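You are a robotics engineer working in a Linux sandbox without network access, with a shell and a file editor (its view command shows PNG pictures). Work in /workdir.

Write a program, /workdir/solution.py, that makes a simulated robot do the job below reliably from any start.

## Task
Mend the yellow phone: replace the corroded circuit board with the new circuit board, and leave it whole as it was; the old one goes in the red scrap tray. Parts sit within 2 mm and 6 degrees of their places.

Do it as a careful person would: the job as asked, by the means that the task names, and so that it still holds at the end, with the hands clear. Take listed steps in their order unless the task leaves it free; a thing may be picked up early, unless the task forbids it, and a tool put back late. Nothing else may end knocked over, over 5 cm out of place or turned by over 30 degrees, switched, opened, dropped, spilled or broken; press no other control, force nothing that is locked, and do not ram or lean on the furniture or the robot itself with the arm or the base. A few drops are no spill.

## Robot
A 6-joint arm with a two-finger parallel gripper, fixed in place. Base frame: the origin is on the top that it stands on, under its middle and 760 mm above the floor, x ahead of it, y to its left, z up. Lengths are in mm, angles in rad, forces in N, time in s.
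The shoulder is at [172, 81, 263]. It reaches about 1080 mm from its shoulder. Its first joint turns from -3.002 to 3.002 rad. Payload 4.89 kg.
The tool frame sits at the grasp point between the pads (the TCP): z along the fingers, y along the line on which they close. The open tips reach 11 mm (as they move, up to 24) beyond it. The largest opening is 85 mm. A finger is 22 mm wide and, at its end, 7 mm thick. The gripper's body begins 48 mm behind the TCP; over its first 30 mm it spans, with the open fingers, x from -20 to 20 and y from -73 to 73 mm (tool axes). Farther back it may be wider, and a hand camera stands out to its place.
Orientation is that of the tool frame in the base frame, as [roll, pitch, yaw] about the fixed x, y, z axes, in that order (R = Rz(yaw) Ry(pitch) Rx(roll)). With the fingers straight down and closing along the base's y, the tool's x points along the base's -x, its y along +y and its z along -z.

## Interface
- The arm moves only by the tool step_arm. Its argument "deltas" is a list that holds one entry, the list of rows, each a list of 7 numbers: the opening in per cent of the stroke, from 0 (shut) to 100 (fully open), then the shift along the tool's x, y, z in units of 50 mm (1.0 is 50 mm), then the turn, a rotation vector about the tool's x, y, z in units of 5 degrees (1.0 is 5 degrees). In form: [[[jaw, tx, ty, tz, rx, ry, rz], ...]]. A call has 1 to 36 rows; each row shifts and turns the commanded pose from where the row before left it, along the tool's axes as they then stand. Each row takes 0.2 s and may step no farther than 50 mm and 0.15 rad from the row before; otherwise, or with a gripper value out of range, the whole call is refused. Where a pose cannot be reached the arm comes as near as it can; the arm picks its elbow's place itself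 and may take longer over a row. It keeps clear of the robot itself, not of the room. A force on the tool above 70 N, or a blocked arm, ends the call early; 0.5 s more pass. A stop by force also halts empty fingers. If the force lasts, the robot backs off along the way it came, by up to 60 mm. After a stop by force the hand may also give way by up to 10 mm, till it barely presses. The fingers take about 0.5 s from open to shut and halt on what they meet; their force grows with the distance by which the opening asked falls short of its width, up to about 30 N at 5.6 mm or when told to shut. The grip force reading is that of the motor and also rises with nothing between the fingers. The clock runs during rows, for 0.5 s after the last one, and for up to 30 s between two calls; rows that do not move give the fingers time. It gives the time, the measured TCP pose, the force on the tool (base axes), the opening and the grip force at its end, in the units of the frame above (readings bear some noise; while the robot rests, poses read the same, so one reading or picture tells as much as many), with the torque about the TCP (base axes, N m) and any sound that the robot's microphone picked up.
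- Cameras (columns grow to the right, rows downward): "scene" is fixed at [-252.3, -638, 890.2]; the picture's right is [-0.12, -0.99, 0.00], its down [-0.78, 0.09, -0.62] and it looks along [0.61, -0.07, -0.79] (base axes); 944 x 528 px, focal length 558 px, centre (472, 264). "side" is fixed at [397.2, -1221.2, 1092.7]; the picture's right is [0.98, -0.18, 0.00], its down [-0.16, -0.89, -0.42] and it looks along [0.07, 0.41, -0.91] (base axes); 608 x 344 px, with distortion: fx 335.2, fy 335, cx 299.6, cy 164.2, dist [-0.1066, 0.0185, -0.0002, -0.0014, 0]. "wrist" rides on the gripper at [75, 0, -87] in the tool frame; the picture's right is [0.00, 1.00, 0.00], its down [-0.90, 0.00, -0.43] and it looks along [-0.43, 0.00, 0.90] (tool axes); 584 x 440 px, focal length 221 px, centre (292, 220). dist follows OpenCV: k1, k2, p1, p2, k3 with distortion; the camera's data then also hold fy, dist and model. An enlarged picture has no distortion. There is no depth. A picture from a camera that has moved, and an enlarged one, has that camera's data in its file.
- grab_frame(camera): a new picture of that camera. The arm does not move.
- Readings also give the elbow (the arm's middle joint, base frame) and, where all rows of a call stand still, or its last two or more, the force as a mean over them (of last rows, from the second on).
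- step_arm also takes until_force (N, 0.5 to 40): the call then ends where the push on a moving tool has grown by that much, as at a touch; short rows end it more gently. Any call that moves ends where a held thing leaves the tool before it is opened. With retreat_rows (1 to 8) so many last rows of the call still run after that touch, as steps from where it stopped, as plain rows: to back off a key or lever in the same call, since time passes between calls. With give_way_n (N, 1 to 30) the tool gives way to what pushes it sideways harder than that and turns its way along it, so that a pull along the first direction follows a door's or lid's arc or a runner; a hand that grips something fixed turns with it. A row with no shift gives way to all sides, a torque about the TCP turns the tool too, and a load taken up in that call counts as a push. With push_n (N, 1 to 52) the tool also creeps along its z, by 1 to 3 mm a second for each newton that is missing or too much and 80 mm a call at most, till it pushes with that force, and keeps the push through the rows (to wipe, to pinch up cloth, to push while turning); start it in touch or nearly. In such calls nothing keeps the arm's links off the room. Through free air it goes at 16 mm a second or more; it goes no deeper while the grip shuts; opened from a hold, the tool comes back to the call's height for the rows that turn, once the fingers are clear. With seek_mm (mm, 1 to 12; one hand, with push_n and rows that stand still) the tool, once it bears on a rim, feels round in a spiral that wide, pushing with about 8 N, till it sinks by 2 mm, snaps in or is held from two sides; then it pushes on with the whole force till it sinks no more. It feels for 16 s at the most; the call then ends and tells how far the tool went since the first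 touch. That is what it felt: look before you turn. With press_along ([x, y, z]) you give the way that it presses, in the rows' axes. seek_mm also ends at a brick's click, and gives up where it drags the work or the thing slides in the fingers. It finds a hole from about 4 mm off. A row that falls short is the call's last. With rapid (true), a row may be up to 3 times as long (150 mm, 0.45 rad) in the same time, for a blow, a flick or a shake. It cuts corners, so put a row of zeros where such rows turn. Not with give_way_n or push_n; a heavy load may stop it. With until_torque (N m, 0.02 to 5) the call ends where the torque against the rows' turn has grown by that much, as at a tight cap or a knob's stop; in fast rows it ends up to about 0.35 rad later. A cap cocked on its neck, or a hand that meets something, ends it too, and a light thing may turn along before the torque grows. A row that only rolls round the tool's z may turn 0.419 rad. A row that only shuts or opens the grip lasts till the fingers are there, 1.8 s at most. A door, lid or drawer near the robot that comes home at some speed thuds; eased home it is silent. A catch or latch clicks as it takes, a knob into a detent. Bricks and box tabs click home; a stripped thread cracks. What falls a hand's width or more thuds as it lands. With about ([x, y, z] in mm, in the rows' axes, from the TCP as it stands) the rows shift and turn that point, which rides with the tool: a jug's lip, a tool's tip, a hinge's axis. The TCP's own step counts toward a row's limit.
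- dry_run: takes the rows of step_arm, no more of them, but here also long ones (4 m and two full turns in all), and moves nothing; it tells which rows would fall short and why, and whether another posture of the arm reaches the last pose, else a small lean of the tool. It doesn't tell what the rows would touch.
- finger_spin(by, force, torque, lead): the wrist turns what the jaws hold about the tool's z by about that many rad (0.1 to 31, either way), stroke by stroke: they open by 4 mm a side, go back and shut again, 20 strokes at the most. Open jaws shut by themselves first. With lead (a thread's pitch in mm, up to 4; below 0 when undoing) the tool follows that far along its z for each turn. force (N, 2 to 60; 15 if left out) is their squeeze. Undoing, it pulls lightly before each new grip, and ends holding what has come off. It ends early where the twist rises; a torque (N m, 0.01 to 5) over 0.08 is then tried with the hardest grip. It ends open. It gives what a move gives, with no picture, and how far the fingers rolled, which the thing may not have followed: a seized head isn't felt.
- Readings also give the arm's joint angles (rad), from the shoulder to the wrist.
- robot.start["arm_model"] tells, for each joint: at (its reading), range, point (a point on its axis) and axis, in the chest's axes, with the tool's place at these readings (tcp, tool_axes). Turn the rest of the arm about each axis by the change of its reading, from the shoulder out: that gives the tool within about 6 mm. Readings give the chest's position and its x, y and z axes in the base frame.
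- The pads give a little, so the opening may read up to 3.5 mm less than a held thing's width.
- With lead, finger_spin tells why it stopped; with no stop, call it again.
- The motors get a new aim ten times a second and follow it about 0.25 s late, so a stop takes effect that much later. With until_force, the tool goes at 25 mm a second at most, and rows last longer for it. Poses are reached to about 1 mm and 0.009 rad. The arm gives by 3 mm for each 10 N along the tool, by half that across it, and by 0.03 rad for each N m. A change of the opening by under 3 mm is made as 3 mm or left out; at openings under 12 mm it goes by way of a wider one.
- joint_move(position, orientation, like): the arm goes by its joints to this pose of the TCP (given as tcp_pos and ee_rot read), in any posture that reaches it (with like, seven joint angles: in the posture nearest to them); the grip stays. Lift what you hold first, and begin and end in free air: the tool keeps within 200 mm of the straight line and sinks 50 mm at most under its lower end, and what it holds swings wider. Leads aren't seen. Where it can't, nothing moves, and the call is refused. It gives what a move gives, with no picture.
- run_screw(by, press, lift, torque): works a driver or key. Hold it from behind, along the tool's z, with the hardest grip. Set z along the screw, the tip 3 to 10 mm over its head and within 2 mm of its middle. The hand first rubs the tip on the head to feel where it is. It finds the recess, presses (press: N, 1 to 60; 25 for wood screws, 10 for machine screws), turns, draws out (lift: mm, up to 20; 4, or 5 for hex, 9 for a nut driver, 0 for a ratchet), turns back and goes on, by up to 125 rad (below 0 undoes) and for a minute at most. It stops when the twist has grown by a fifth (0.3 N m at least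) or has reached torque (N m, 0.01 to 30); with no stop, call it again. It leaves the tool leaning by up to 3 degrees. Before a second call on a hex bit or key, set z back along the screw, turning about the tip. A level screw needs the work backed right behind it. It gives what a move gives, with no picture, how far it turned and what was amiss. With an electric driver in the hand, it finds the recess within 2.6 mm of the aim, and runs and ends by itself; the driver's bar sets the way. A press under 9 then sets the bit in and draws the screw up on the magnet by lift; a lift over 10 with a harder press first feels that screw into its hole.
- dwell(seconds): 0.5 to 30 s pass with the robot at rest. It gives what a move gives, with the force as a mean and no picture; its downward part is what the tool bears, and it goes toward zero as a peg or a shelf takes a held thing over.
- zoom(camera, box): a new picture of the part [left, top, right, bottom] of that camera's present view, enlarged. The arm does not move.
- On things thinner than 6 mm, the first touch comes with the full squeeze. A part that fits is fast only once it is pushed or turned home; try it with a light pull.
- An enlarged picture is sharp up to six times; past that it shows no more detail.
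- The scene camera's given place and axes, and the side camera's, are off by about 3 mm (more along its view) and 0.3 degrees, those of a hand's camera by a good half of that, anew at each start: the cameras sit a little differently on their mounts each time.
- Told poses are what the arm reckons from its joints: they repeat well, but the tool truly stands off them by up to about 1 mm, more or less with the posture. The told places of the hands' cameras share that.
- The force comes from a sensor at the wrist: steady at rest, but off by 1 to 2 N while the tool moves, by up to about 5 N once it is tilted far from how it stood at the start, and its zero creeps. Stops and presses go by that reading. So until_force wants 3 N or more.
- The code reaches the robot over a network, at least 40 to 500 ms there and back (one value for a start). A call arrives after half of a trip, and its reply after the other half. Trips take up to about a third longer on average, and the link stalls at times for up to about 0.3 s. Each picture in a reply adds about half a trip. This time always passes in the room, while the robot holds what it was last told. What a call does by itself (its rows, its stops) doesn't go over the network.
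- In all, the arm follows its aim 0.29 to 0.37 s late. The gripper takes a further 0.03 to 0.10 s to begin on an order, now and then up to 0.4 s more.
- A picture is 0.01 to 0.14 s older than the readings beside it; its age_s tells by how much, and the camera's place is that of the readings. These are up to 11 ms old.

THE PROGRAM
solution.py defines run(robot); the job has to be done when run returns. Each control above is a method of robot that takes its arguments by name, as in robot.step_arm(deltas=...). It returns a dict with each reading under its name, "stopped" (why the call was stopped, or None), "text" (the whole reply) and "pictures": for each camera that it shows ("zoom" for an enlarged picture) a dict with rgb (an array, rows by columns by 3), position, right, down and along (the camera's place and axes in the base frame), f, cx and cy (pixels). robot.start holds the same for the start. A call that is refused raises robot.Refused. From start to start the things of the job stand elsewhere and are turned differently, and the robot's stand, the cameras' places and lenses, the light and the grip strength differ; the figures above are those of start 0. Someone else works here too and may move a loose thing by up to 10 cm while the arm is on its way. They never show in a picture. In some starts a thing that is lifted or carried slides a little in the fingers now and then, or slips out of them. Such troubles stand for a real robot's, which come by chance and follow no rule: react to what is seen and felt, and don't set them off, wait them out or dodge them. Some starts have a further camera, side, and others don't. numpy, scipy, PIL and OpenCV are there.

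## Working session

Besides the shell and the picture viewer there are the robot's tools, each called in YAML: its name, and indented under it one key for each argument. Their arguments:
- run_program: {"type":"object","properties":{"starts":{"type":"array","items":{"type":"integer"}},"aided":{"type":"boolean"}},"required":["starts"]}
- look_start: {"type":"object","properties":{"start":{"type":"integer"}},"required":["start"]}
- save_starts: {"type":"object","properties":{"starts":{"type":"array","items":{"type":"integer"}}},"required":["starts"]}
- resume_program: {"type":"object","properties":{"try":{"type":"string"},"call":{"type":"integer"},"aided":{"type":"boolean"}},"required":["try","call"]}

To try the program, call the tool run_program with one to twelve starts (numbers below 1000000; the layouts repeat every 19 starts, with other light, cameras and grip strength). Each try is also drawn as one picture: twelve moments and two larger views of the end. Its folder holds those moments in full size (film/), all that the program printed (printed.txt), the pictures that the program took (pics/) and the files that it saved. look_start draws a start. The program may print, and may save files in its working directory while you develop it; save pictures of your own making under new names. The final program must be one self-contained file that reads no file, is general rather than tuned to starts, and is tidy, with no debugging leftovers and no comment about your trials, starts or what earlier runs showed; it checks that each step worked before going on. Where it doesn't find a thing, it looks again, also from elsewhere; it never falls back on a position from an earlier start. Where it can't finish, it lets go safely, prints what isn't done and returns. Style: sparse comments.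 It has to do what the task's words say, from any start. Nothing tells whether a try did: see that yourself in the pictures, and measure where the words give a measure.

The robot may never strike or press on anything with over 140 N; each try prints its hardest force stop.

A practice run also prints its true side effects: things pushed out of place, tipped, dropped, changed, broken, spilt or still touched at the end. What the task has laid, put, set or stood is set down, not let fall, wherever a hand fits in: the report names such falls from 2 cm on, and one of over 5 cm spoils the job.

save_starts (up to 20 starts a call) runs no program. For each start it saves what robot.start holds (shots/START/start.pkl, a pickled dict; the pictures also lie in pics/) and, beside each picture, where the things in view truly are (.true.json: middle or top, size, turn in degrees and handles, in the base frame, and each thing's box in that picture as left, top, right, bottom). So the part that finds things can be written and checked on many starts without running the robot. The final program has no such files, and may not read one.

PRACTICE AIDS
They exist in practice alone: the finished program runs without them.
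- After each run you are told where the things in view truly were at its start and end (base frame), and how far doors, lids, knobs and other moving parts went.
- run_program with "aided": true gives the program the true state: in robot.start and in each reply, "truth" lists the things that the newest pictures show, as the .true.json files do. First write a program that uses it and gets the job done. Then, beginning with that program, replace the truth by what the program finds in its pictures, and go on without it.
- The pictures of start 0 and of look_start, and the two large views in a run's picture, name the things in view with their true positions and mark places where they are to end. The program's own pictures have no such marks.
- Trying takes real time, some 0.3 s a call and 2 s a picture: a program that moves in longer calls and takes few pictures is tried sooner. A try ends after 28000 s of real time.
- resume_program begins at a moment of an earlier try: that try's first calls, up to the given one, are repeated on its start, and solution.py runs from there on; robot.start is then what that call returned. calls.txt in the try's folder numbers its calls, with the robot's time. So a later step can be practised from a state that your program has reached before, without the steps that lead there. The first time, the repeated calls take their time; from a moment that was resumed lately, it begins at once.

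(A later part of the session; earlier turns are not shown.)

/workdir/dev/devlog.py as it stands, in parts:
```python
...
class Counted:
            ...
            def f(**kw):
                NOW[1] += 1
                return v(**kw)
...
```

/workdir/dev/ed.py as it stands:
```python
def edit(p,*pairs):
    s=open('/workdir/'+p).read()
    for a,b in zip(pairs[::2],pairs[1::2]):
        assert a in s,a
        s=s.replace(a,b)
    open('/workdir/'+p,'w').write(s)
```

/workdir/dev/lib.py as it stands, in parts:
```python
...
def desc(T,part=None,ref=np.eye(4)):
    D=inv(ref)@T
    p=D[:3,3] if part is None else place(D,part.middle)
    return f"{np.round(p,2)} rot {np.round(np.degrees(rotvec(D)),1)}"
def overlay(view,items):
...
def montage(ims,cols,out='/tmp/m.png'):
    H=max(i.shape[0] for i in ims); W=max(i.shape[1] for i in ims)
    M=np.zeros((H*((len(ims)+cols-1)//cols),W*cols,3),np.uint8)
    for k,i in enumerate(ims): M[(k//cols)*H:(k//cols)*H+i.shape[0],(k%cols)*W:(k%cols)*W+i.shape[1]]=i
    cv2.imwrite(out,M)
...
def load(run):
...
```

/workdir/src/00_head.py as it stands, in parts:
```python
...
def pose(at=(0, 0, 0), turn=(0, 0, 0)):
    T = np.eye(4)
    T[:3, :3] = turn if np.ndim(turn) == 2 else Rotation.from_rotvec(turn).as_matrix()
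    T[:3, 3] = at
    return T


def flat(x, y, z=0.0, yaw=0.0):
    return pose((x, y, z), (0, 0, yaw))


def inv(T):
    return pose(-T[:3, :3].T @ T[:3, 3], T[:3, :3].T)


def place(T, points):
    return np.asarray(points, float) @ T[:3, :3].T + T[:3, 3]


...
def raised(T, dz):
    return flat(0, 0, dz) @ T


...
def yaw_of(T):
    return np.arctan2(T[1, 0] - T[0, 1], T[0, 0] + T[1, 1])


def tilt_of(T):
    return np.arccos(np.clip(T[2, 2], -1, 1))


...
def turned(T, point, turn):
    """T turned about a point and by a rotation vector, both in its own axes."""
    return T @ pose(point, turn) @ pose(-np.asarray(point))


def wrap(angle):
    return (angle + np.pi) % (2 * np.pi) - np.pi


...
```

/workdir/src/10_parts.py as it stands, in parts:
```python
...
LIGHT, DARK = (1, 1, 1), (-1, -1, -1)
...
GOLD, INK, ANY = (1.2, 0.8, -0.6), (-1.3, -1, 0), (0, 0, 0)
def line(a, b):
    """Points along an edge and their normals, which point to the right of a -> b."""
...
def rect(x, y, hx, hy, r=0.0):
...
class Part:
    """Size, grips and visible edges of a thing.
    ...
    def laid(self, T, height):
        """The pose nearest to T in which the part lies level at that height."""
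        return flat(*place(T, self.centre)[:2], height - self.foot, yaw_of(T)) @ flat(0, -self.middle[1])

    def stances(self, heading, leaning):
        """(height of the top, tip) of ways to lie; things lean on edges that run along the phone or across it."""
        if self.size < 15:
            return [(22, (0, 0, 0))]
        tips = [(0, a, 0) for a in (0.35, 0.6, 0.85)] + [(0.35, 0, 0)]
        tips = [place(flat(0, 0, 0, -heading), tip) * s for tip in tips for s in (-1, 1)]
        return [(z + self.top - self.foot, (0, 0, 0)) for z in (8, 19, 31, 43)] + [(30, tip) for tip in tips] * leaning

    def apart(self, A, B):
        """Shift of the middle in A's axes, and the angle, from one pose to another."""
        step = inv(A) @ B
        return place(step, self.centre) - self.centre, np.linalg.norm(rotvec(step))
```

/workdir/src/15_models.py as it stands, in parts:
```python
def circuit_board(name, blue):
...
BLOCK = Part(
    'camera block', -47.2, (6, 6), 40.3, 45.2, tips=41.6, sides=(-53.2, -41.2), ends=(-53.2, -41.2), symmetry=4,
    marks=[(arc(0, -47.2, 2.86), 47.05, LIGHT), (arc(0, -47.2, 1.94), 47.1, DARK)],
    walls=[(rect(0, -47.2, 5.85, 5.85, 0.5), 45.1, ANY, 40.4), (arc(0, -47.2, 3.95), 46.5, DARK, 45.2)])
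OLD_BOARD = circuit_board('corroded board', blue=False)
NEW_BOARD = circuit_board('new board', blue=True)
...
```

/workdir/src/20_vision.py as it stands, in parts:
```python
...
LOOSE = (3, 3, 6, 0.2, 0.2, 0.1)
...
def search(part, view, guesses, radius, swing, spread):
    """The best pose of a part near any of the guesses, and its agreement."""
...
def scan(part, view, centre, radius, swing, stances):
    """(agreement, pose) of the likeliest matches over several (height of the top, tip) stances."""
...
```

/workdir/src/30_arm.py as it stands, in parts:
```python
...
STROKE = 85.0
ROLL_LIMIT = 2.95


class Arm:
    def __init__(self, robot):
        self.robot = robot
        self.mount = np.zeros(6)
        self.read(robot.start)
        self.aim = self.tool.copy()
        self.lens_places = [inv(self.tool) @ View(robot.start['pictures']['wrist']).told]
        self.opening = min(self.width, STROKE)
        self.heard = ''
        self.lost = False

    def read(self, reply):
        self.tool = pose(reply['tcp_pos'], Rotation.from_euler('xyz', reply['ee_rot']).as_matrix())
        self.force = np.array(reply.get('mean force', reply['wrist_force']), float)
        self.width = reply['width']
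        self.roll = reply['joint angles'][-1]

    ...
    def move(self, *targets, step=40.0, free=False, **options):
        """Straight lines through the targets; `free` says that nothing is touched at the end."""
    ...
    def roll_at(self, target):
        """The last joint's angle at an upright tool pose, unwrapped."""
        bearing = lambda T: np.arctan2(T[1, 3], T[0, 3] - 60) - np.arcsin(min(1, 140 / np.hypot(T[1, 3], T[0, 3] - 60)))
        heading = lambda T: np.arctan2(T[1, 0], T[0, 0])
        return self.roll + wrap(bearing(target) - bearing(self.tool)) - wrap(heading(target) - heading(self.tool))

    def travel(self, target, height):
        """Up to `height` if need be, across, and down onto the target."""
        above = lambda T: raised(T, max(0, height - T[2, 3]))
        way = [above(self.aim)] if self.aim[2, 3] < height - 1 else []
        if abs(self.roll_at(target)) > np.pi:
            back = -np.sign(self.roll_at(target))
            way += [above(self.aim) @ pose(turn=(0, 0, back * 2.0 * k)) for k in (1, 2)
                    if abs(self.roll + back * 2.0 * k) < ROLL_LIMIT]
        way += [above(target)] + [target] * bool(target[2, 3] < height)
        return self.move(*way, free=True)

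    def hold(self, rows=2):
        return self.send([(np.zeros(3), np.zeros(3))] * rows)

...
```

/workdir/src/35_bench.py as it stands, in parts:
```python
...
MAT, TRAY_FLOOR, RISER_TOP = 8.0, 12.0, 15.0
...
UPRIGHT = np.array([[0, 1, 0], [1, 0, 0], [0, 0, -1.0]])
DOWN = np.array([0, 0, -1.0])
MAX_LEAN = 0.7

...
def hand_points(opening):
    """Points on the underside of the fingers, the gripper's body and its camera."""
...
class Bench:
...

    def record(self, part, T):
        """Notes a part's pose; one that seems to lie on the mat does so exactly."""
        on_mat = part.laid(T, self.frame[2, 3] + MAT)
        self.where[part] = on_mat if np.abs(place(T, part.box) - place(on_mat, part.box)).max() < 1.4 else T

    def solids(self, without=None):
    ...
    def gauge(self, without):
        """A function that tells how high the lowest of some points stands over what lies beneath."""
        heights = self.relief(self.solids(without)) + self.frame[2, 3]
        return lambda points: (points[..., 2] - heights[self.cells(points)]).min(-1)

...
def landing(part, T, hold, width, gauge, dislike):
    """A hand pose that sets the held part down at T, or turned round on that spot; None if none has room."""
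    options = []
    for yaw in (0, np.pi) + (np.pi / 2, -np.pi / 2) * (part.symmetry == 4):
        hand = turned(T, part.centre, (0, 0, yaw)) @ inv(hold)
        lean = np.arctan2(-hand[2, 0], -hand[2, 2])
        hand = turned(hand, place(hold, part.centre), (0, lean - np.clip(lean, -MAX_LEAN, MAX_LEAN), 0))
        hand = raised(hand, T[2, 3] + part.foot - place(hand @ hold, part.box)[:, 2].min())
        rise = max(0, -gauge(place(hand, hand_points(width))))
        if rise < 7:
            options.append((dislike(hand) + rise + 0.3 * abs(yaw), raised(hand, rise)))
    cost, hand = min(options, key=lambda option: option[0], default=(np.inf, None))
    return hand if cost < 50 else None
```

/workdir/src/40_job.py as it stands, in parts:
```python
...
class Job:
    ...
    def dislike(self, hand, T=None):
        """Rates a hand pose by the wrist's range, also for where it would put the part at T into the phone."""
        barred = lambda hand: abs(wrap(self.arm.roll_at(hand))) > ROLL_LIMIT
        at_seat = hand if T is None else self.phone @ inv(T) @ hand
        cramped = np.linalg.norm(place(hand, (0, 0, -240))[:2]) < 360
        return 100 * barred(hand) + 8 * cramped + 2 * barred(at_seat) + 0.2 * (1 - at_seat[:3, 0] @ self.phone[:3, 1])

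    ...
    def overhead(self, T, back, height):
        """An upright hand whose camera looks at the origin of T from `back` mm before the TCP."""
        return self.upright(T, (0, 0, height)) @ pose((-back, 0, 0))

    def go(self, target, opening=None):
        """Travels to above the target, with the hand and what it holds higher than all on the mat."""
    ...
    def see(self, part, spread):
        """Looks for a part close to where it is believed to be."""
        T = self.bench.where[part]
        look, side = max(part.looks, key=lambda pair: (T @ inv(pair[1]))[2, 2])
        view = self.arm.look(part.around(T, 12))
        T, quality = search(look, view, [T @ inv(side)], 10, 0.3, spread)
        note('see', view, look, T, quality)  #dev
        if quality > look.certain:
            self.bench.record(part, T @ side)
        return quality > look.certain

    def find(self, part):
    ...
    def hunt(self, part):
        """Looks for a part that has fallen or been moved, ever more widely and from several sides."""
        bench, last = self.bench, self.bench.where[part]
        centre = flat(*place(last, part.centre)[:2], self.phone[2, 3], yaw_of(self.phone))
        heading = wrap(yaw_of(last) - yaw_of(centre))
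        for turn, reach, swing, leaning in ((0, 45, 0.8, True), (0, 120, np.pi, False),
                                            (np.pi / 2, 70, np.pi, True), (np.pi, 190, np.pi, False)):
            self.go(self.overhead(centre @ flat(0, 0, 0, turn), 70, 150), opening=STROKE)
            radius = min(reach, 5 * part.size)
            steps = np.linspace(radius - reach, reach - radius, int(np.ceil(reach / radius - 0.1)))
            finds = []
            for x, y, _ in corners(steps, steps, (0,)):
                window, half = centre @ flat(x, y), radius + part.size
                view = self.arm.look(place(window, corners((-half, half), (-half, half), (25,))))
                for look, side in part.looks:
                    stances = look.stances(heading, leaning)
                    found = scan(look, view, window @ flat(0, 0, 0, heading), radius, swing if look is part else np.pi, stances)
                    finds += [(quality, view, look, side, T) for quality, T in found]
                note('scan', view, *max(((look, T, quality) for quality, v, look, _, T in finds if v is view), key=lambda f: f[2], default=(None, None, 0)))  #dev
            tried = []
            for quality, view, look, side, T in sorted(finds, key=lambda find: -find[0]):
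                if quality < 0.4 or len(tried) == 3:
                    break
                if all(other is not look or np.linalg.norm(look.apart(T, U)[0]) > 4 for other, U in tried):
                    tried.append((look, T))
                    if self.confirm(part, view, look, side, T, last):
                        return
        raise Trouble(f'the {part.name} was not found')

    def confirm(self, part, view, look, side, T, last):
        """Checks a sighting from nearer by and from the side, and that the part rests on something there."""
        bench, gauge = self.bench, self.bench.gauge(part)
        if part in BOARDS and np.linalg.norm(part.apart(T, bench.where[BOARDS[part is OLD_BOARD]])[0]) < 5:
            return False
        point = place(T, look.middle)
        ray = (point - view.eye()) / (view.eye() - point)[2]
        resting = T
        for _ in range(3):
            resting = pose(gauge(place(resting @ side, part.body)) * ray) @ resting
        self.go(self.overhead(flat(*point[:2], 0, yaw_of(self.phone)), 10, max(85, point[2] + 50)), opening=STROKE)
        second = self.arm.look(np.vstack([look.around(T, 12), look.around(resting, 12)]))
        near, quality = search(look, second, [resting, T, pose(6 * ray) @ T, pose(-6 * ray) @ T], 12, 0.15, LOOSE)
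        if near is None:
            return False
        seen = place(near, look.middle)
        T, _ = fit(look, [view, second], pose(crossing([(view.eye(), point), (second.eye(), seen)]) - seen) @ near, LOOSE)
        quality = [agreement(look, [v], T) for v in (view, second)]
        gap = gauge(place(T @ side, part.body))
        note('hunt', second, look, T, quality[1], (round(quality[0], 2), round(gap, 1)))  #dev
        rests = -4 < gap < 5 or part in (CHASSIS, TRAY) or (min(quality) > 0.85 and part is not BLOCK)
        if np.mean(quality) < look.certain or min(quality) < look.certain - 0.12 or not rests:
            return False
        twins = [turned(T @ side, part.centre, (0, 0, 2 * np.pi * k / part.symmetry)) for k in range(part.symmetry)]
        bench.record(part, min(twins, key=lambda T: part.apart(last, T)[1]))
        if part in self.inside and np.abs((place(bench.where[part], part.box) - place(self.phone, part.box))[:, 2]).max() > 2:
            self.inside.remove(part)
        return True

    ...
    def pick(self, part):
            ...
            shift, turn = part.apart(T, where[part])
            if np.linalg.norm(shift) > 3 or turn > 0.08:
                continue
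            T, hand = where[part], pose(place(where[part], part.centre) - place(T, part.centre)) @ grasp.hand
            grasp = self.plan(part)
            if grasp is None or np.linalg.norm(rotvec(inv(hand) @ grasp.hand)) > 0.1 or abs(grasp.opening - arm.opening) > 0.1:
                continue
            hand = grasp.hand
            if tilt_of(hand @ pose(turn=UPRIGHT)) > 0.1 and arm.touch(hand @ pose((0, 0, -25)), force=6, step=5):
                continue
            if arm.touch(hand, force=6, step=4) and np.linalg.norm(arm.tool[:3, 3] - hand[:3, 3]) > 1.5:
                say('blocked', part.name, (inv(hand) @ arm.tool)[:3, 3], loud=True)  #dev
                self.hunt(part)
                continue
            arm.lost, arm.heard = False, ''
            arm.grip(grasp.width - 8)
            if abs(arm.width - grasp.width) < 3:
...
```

View /tmp/m.png

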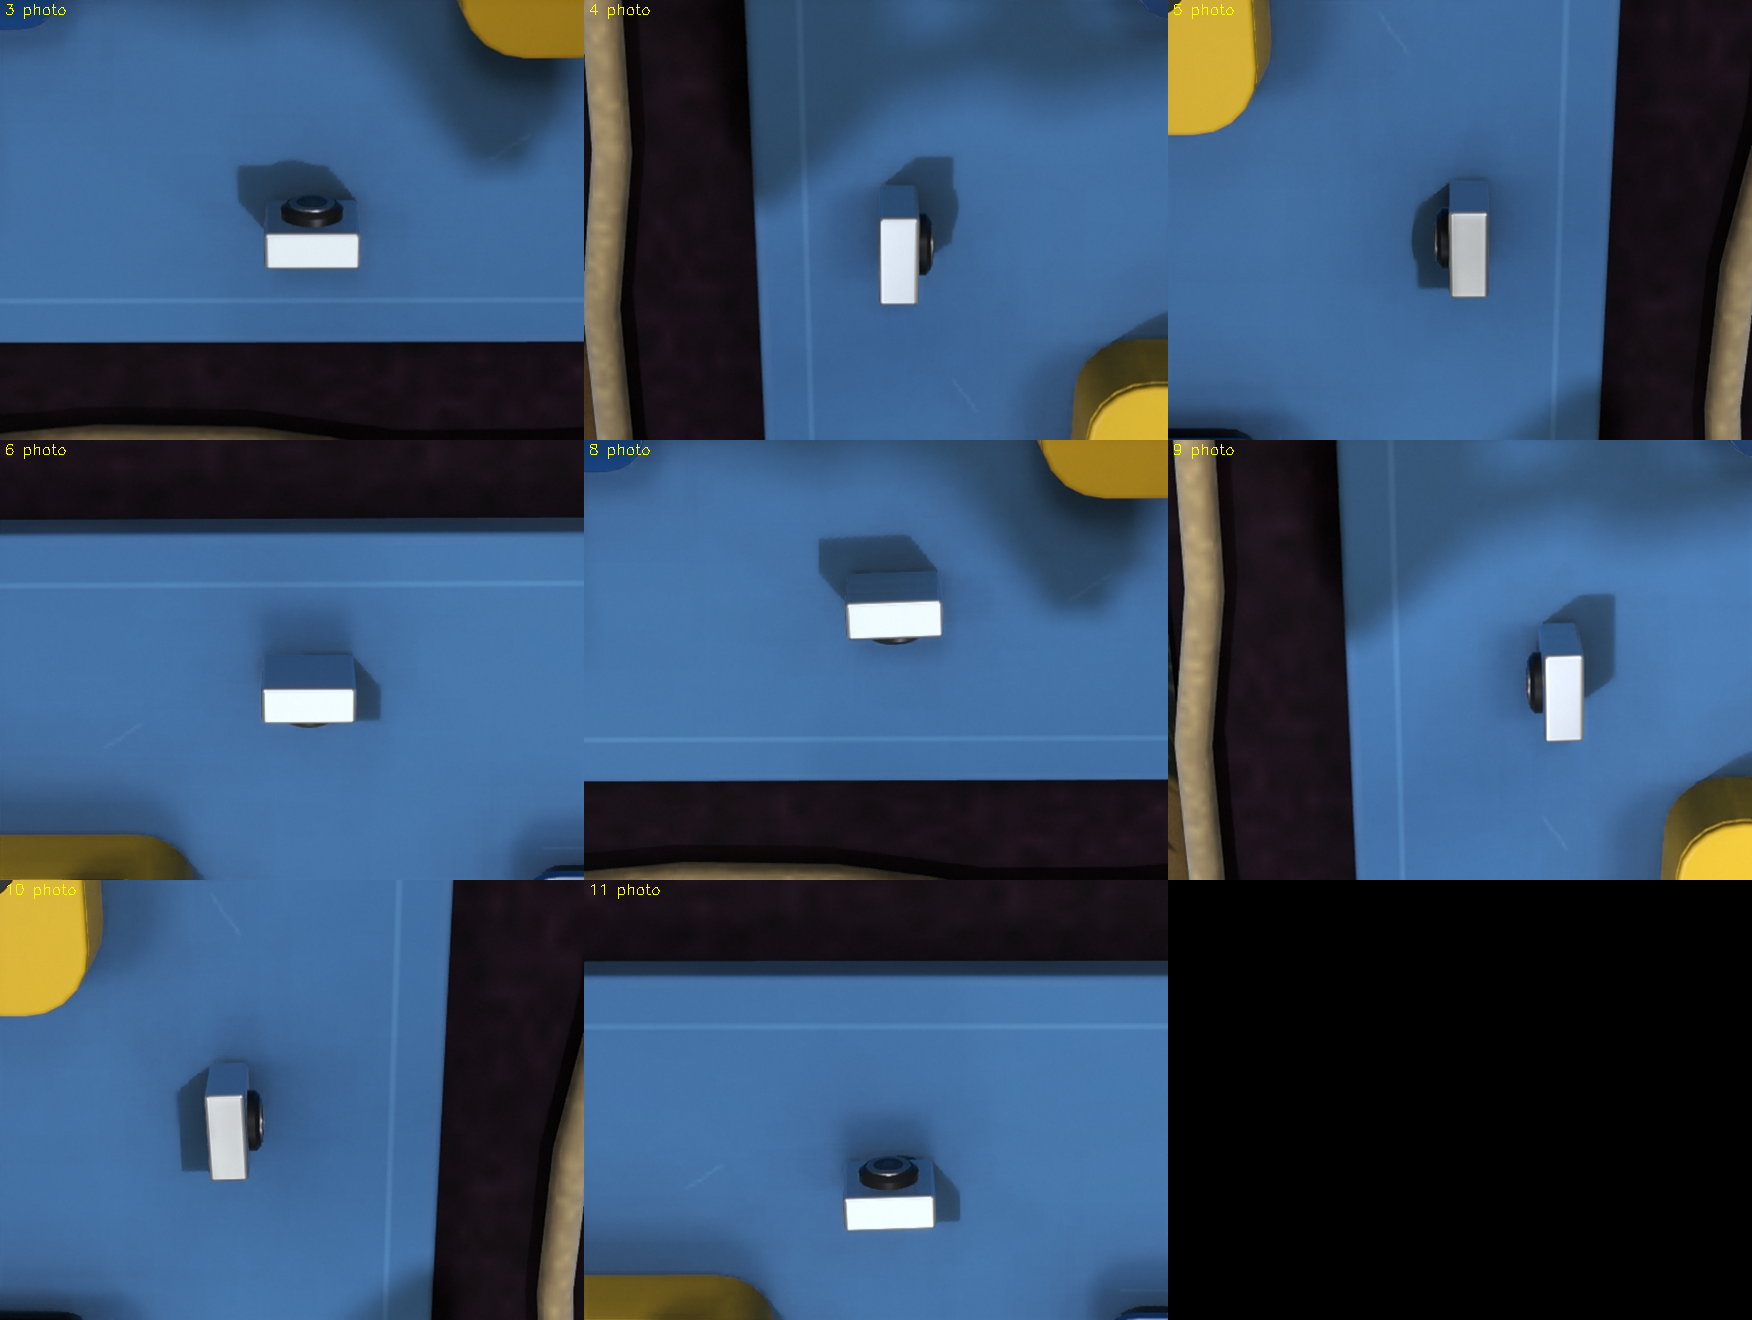

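```bash
cd /workdir; python - <<'EOF'
exec(open('dev/ed.py').read())
edit('src/15_models.py','''OLD_BOARD = circuit_board(''','''BLOCK.looks += [
    (Part('block on its side', 0, (2.45, 6), 0, 12, certain=0.78,
          marks=[(rect(0, 0, 2.4, 5.9), 11.9, ANY)] + [(line((4.25, -3.3), (4.25, 3.3)), 6, DARK)] * 2),
     pose((0, 0, 6), (0, np.pi / 2, 0)) @ pose(-BLOCK.centre)),
    (Part('block on its lens', 0, (6, 6), 0, 6.8, symmetry=4, certain=0.85, marks=[(rect(0, 0, 5.9, 5.9), 6.7, ANY)]),
     pose((0, 0, 4.35), (0, np.pi, 0)) @ pose(-BLOCK.centre))]
OLD_BOARD = circuit_board(''')
edit('src/10_parts.py','''        if self.size < 15:
            return [(22, (0, 0, 0))]
''','''        if self.size < 15:
            return [(z + self.top - self.foot, (0, 0, 0)) for z in (10, 38)]
''','''    def apart(self''','''    def alike(self, T):
        return [turned(T, self.centre, (0, 0, 2 * np.pi * k / self.symmetry)) for k in range(self.symmetry)]

    def apart(self''')
edit('src/35_bench.py','''    def record(self, part, T):
        """Notes a part's pose; one that seems to lie on the mat does so exactly."""
        on_mat = part.laid(T, self.frame[2, 3] + MAT)
        self.where[part] = on_mat if np.abs(place(T, part.box) - place(on_mat, part.box)).max() < 1.4 else T
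''','''    def settled(self, part, T):
        """What seems to lie flat on the mat does so exactly."""
        on_mat = part.laid(T, self.frame[2, 3] + MAT)
        return on_mat if np.abs(place(T, part.box) - place(on_mat, part.box)).max() < 1.4 else T
''')
s=open('src/35_bench.py').read()
old=s[s.index('    options = []\n    for yaw in (0, np.pi)'):s.index('    cost, hand = min(options')]
edit('src/35_bench.py',old,'''    options = []
    for yaw in (0, np.pi) + (np.pi / 2, -np.pi / 2) * (part.symmetry == 4):
        square = turned(T, part.centre, (0, 0, yaw)) @ inv(hold)
        lean = np.arctan2(-square[2, 0], -square[2, 2])
        for limit in (MAX_LEAN, 0.5, 0.3):
            tip = lean - np.clip(lean, -limit, limit)
            hand = turned(square, place(hold, part.centre), (0, tip, 0))
            hand = raised(hand, T[2, 3] + part.foot - place(hand @ hold, part.box)[:, 2].min())
            fall = max(0, -gauge(place(hand, hand_points(width))))
            if fall < 12:
                options.append((dislike(hand) + fall + 15 * min(tip ** 2, abs(tip)) + 0.3 * abs(yaw), raised(hand, fall)))
''',"return hand if cost < 50 else None","return hand if cost < 80 else None")
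edit('src/40_job.py','''        look, side = max(part.looks, key=lambda pair: (T @ inv(pair[1]))[2, 2])
''','''        look, side = max(((look, side) for look, first in part.looks for side in part.alike(first)),
                         key=lambda pair: (T @ inv(pair[1]))[2, 2])
''','''        if quality > look.certain:
            self.bench.record(part, T @ side)
        return quality > look.certain
''','''        if quality > part.certain:
            self.bench.where[part] = self.bench.settled(look, T) @ side
        return quality > part.certain
''','''        twins = [turned(T @ side, part.centre, (0, 0, 2 * np.pi * k / part.symmetry)) for k in range(part.symmetry)]
        bench.record(part, min(twins, key=lambda T: part.apart(last, T)[1]))
''','''        bench.where[part] = min(part.alike(bench.settled(look, T) @ side), key=lambda T: part.apart(last, T)[1])
''',"finds += [(quality, view, look, side, T) for quality, T in found]","finds += [(quality - 0.6 * (look.certain - part.certain), view, look, side, T) for quality, T in found]",
"self.go(self.overhead(flat(*point[:2], 0, yaw_of(self.phone)), 10,","self.go(self.overhead(flat(*point[:2], 0, yaw_of(T)), 10,",
'''        near, quality = search(look, second, [resting, T, pose(6 * ray) @ T, pose(-6 * ray) @ T], 12, 0.15, LOOSE)
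''','''        guesses = [resting, T, pose(6 * ray) @ T, pose(-6 * ray) @ T]
        guesses += [turned(guess, look.middle, (0, 0, np.pi)) for guess in guesses if look is not part]
        near, quality = search(look, second, guesses, 12, 0.15, LOOSE)
''',
"        barred = lambda hand: abs(wrap(self.arm.roll_at(hand))) > ROLL_LIMIT\n","        barred = lambda hand: abs(wrap(self.arm.roll_at(hand))) > ROLL_LIMIT - 0.5 * lean_of(hand)\n",
"tilt_of(hand @ pose(turn=UPRIGHT))","lean_of(hand)")
s=open('src/30_arm.py').read()
old=s[s.index('    def travel('):s.index('    def hold(')]
edit('src/30_arm.py',old,'''    def travel(self, target, height):
        """Up to `height` if need be, across with the hand upright, and down onto the target."""
        start, end = (raised(T, max(0, height - T[2, 3])) for T in (self.aim, target))
        way = [start] * bool(self.aim[2, 3] < height - 1) + [plumb(start)] * bool(lean_of(start) > 0.1)
        turn = wrap(self.roll_at(target)) - self.roll
        way += [plumb(start) @ flat(0, 0, 0, turn / 2)] * bool(abs(turn) > 2.4)
        way += [plumb(end)] * bool(lean_of(end) > 0.1) + [end] + [target] * bool(target[2, 3] < height)
        return self.move(*way, free=True)

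''','''ROLL_LIMIT = 2.95

''','''ROLL_LIMIT = 2.95
DOWN = np.array([0, 0, -1.0])


def lean_of(hand):
    return np.arccos(np.clip(-hand[2, 2], -1, 1))


def plumb(hand):
    axis = np.cross(hand[:3, 2], DOWN) / np.sinc(lean_of(hand) / np.pi)
    return pose(hand[:3, 3], pose(turn=axis)[:3, :3] @ hand[:3, :3])

''')
edit('src/35_bench.py',"DOWN = np.array([0, 0, -1.0])\n","")
EOF
cat > /tmp/t3.py <<'EOF'
exec(open('/workdir/dev/lib.py').read())
ims=[]
for run,i,c,r in (('026_start4',2,(-150,-85),45),('026_start4',3,(-150,-85),15),('026_start4',4,(-150,-85),15),('026_start4',6,(-150,-85),15),('022_start17',21,(-66,-82),45),('022_start17',21,(0,0),45)):
    e=load(run)[i]; v=e['view']; P=e['phone']; items=[]
    for look,side in BLOCK.looks:
        t=time.time(); f=sorted(scan(look,v,P@flat(*c),r,np.pi,look.stances(0,True)),key=lambda f:-f[0])
        print(run,i,look.name,[f"{q:.2f} {desc(T,look,P)}" for q,T in f[:2]],round(time.time()-t,1))
        if look.top==12 and f: items.append((look,f[0][1],(0,255,0)))
    ims.append(overlay(v,items))
montage(ims,3)
EOF
python /tmp/t3.py
```

```text
026_start4 2 camera block ['0.48 [-136.58 -124.6    43.  ] rot [ -5.5  -6.5 -34.7]', '0.48 [-105.22  -49.08   45.21] rot [-0.2 -0.2 -0.1]'] 0.2
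026_start4 2 block on its side ['1.00 [-150.29  -86.4    17.09] rot [-3.6  1.9 90.1]', '0.91 [-190.06 -120.61   25.09] rot [  1.5 -11.  -83.5]'] 0.4
026_start4 2 block on its lens ['0.75 [-121.58 -124.78   49.52] rot [-13.5 -12.3   1.2]', '0.58 [-118.08 -125.3    47.05] rot [-2.8 -5.7  2. ]'] 0.2
026_start4 3 camera block ['0.29 [-151.69  -82.86   14.11] rot [-3.9 -4.8 25.2]', '0.22 [-147.74  -82.57   13.6 ] rot [  9.5  -6.3 -10.7]'] 0.1
026_start4 3 block on its side ['0.77 [-151.79  -71.29   55.77] rot [ 21.2  19.6 -87.5]', '0.71 [-149.83  -88.83   14.31] rot [  3.6   2.1 -89.4]'] 0.2
026_start4 3 block on its lens ['0.58 [-149.95  -85.49   13.43] rot [-3.5 -4.3  1.7]', '0.40 [-151.19  -76.85   42.26] rot [ 4.9 -1.9  0.9]'] 0.1
026_start4 4 camera block ['0.21 [-147.13  -85.94   11.97] rot [ 13.1   9.2 -31. ]', '0.19 [-151.3   -86.02   14.71] rot [10.5 -3.  40.3]'] 0.1
026_start4 4 block on its side ['0.88 [-149.18  -86.39   19.19] rot [ 1.2  3.3 90.3]', '0.88 [-148.73  -86.38   18.14] rot [ 0.9  2.4 90.3]'] 0.2
026_start4 4 block on its lens ['0.39 [-148.23  -82.88   17.  ] rot [0.4 1.2 0.2]', '0.33 [-156.95  -90.82   37.16] rot [-0.6 14.  -0.4]'] 0.1
026_start4 6 camera block ['0.19 [-146.76  -84.89   14.1 ] rot [-11.1  -5.  -36.7]', '0.19 [-147.65  -96.56   40.59] rot [-22.6  -6.4 -42.3]'] 0.1
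026_start4 6 block on its side ['0.79 [-149.7   -83.5    14.04] rot [ 8.4 -5.4 90.2]', '0.57 [-150.93  -98.81   50.21] rot [ 0.6 -0.6 90.3]'] 0.2
026_start4 6 block on its lens ['0.47 [-149.72  -86.6    12.56] rot [ 0.8 -0.1 -0.1]', '0.45 [-149.76  -84.34   12.5 ] rot [ 0.2 -1.2 -0.9]'] 0.1
022_start17 21 camera block ['0.48 [-98.12 -43.4   42.4 ] rot [ 3.1  6.4 -0.1]', '0.38 [ -35.73 -115.77   43.51] rot [ 12.3  -0.5 -41.9]'] 0.1
022_start17 21 block on its side ['1.00 [-67.88 -81.71  18.38] rot [-1.1 -0.9 -0.1]', '0.76 [-68.06 -75.37  46.96] rot [ -3.9 -25.9 177.1]'] 0.2
022_start17 21 block on its lens ['0.86 [-39.58 -97.37  50.46] rot [ 3.8 -2.4 -0.5]', '0.58 [-98.02 -45.63  43.17] rot [6.4 0.1 0.1]'] 0.1
022_start17 21 camera block ['0.49 [21.99 24.43 15.79] rot [ 2.2 -0.8 14.9]', '0.49 [-15.95   6.17  44.22] rot [-13.    1.8   8.4]'] 0.1
022_start17 21 block on its side ['0.91 [-24.9   -7.84  46.7 ] rot [2.  6.7 1.4]', '0.90 [23.7  38.29 53.33] rot [-0.2 -9.5 -0.2]'] 0.2
022_start17 21 block on its lens ['0.86 [ -4.55 -43.59  55.07] rot [-1.9 -9.6  0.2]', '0.75 [14.9  30.47 44.84] rot [-0.1  4.1  0.8]'] 0.1
```

View /tmp/m.png

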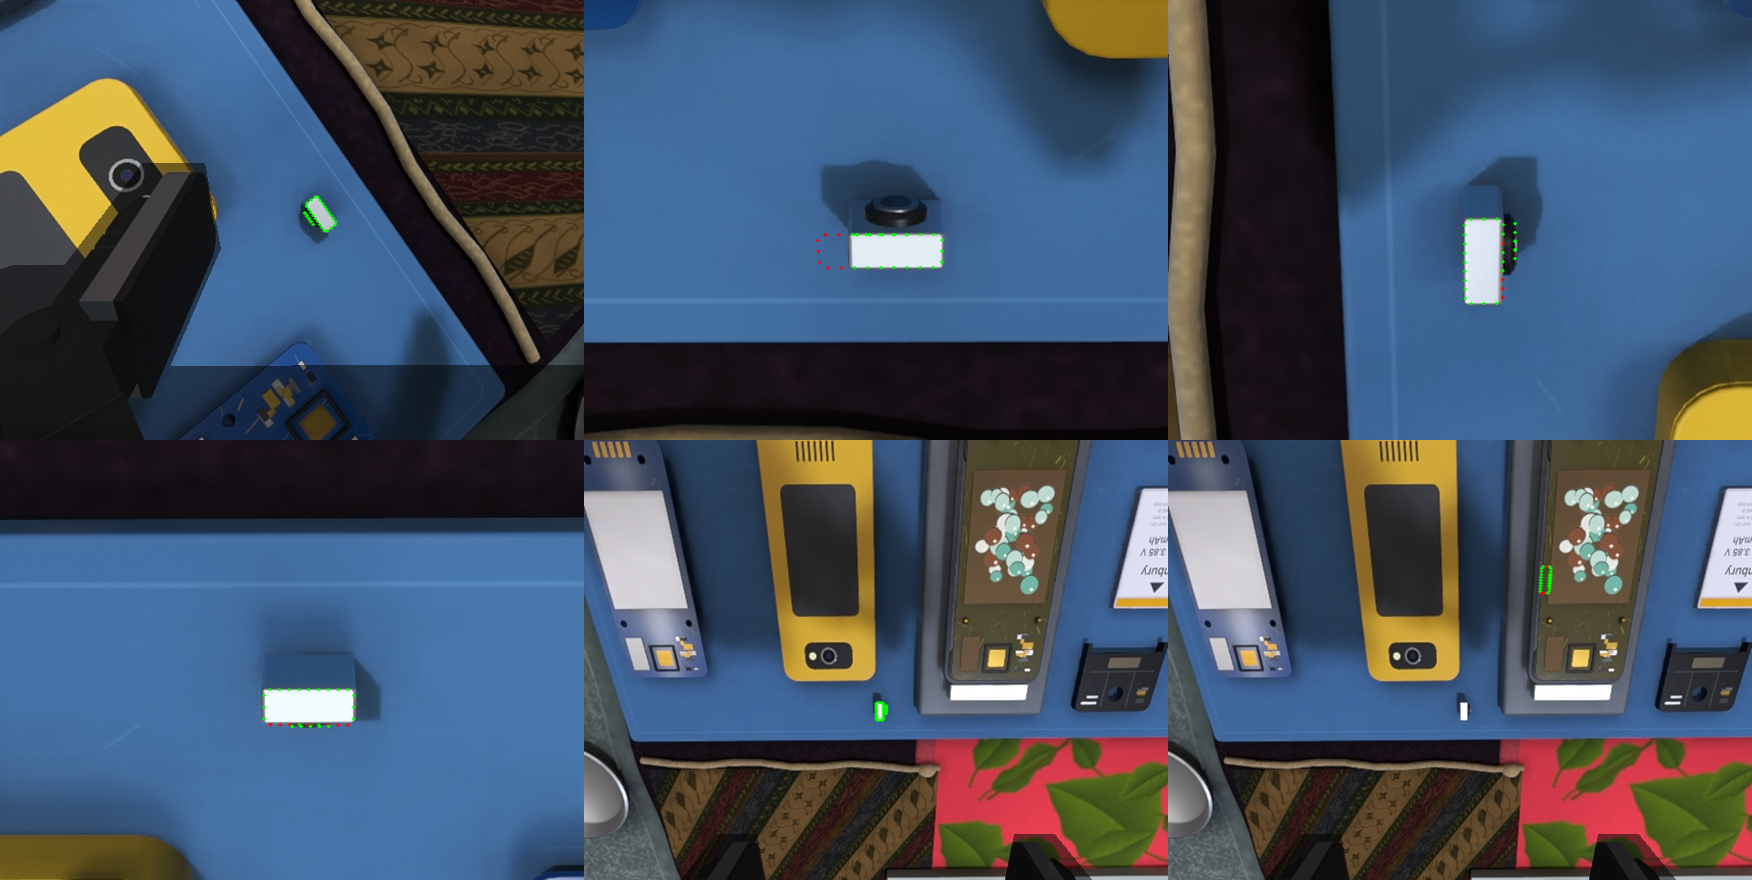

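```bash
cd /workdir && ls -la . src dev runs | head -120 && wc -l src/*.py
```

```text
.:
total 128
drwxr-xr-x  9 agent agent  4096 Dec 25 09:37 .
drwxr-xr-x 22 root  root   4096 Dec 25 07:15 ..
drwxr-xr-x  2 agent agent  4096 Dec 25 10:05 dev
drwxr-xr-x  2 agent agent  4096 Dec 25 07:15 pics
drwxr-xr-x 49 agent agent  4096 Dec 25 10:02 runs
drwxr-xr-x 21 agent agent  4096 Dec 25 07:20 shots
-rw-r--r--  1 agent agent 93567 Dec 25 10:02 solution.py
drwxr-xr-x  2 agent agent  4096 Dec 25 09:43 src
drwxr-xr-x  2 agent agent  4096 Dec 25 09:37 src_v1
drwxr-xr-x  3 agent agent  4096 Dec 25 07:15 start0

dev:
total 76
drwxr-xr-x 2 agent agent 4096 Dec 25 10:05 .
drwxr-xr-x 9 agent agent 4096 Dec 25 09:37 ..
-rw-r--r-- 1 agent agent 2463 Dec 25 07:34 base.py
-rw-r--r-- 1 agent agent  686 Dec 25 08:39 build.py
-rw-r--r-- 1 agent agent  758 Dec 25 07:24 card.py
-rw-r--r-- 1 agent agent 3757 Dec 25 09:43 devlog.py
-rw-r--r-- 1 agent agent  183 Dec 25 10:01 ed.py
-rw-r--r-- 1 agent agent 1635 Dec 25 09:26 lib.py
-rw-r--r-- 1 agent agent  591 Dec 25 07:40 lm.py
-rw-r--r-- 1 agent agent  483 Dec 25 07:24 mont.py
-rw-r--r-- 1 agent agent  509 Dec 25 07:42 o1.py
-rw-r--r-- 1 agent agent 3319 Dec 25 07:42 ortho0.py
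-rw-r--r-- 1 agent agent  252 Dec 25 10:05 raw.py
-rw-r--r-- 1 agent agent 4849 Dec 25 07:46 refine.py
-rw-r--r-- 1 agent agent  289 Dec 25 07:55 show.py
-rw-r--r-- 1 agent agent  623 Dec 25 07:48 t_coarse.py
-rw-r--r-- 1 agent agent 2570 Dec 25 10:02 x1.py
-rw-r--r-- 1 agent agent 1023 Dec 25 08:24 x_pull.py

runs:
total 196
drwxr-xr-x 49 agent agent 4096 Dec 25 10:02 .
drwxr-xr-x  9 agent agent 4096 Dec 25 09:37 ..
drwxr-xr-x  4 agent agent 4096 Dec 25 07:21 002_start1
drwxr-xr-x  4 agent agent 4096 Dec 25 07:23 003_start1
drwxr-xr-x  4 agent agent 4096 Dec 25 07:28 004_start1
drwxr-xr-x  4 agent agent 4096 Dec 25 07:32 005_start1
drwxr-xr-x  4 agent agent 4096 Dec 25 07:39 006_start1
drwxr-xr-x  4 agent agent 4096 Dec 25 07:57 007_start1
drwxr-xr-x  4 agent agent 4096 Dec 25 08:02 008_start0
drwxr-xr-x  4 agent agent 4096 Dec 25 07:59 008_start2
drwxr-xr-x  4 agent agent 4096 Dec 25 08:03 008_start3
drwxr-xr-x  4 agent agent 4096 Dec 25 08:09 009_start3
drwxr-xr-x  4 agent agent 4096 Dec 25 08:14 010_start3
drwxr-xr-x  4 agent agent 4096 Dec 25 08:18 011_start1
drwxr-xr-x  4 agent agent 4096 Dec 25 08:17 011_start3
drwxr-xr-x  4 agent agent 4096 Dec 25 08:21 012_start3
drwxr-xr-x  4 agent agent 4096 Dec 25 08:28 013_start3
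drwxr-xr-x  4 agent agent 4096 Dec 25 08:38 014_start3
drwxr-xr-x  4 agent agent 4096 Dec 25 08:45 015_start4
drwxr-xr-x  4 agent agent 4096 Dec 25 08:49 015_start5
drwxr-xr-x  4 agent agent 4096 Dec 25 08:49 015_start6
drwxr-xr-x  4 agent agent 4096 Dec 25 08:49 015_start7
drwxr-xr-x  4 agent agent 4096 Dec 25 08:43 015_start8
drwxr-xr-x  4 agent agent 4096 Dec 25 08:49 015_start9
drwxr-xr-x  4 agent agent 4096 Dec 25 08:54 016_start4
drwxr-xr-x  4 agent agent 4096 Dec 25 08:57 017_start4
drwxr-xr-x  4 agent agent 4096 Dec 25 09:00 018_start4
drwxr-xr-x  4 agent agent 4096 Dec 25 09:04 019_start8
drwxr-xr-x  4 agent agent 4096 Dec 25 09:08 020_start6
drwxr-xr-x  4 agent agent 4096 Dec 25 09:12 021_start6
drwxr-xr-x  4 agent agent 4096 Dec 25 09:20 022_start0
drwxr-xr-x  4 agent agent 4096 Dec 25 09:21 022_start1
drwxr-xr-x  4 agent agent 4096 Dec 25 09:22 022_start10
drwxr-xr-x  4 agent agent 4096 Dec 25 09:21 022_start11
drwxr-xr-x  4 agent agent 4096 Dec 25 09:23 022_start12
drwxr-xr-x  4 agent agent 4096 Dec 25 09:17 022_start13
drwxr-xr-x  4 agent agent 4096 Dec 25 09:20 022_start14
drwxr-xr-x  4 agent agent 4096 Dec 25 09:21 022_start15
drwxr-xr-x  4 agent agent 4096 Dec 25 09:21 022_start16
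drwxr-xr-x  4 agent agent 4096 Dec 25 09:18 022_start17
drwxr-xr-x  4 agent agent 4096 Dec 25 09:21 022_start18
drwxr-xr-x  4 agent agent 4096 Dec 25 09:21 022_start2
drwxr-xr-x  4 agent agent 4096 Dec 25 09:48 023_start13
drwxr-xr-x  4 agent agent 4096 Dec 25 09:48 023_start17
drwxr-xr-x  4 agent agent 4096 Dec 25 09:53 023_start4
drwxr-xr-x  4 agent agent 4096 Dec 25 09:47 023_start8
drwxr-xr-x  4 agent agent 4096 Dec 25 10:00 024_start4
drwxr-xr-x  4 agent agent 4096 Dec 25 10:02 025_start4
drwxr-xr-x  4 agent agent 4096 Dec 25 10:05 026_start4

src:
total 88
drwxr-xr-x 2 agent agent  4096 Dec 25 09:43 .
drwxr-xr-x 9 agent agent  4096 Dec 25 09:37 ..
-rw-r--r-- 1 agent agent  1869 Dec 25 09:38 00_head.py
-rw-r--r-- 1 agent agent  4890 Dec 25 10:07 10_parts.py
-rw-r--r-- 1 agent agent  3744 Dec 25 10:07 15_models.py
-rw-r--r-- 1 agent agent 11829 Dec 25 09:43 20_vision.py
-rw-r--r-- 1 agent agent  1378 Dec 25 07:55 25_colour.py
-rw-r--r-- 1 agent agent  6487 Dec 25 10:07 30_arm.py
-rw-r--r-- 1 agent agent  9531 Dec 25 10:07 35_bench.py
-rw-r--r-- 1 agent agent 26761 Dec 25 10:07 40_job.py
   83 src/00_head.py
  100 src/10_parts.py
   57 src/15_models.py
  230 src/20_vision.py
   28 src/25_colour.py
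  134 src/30_arm.py
  173 src/35_bench.py
  536 src/40_job.py
 1341 total
```

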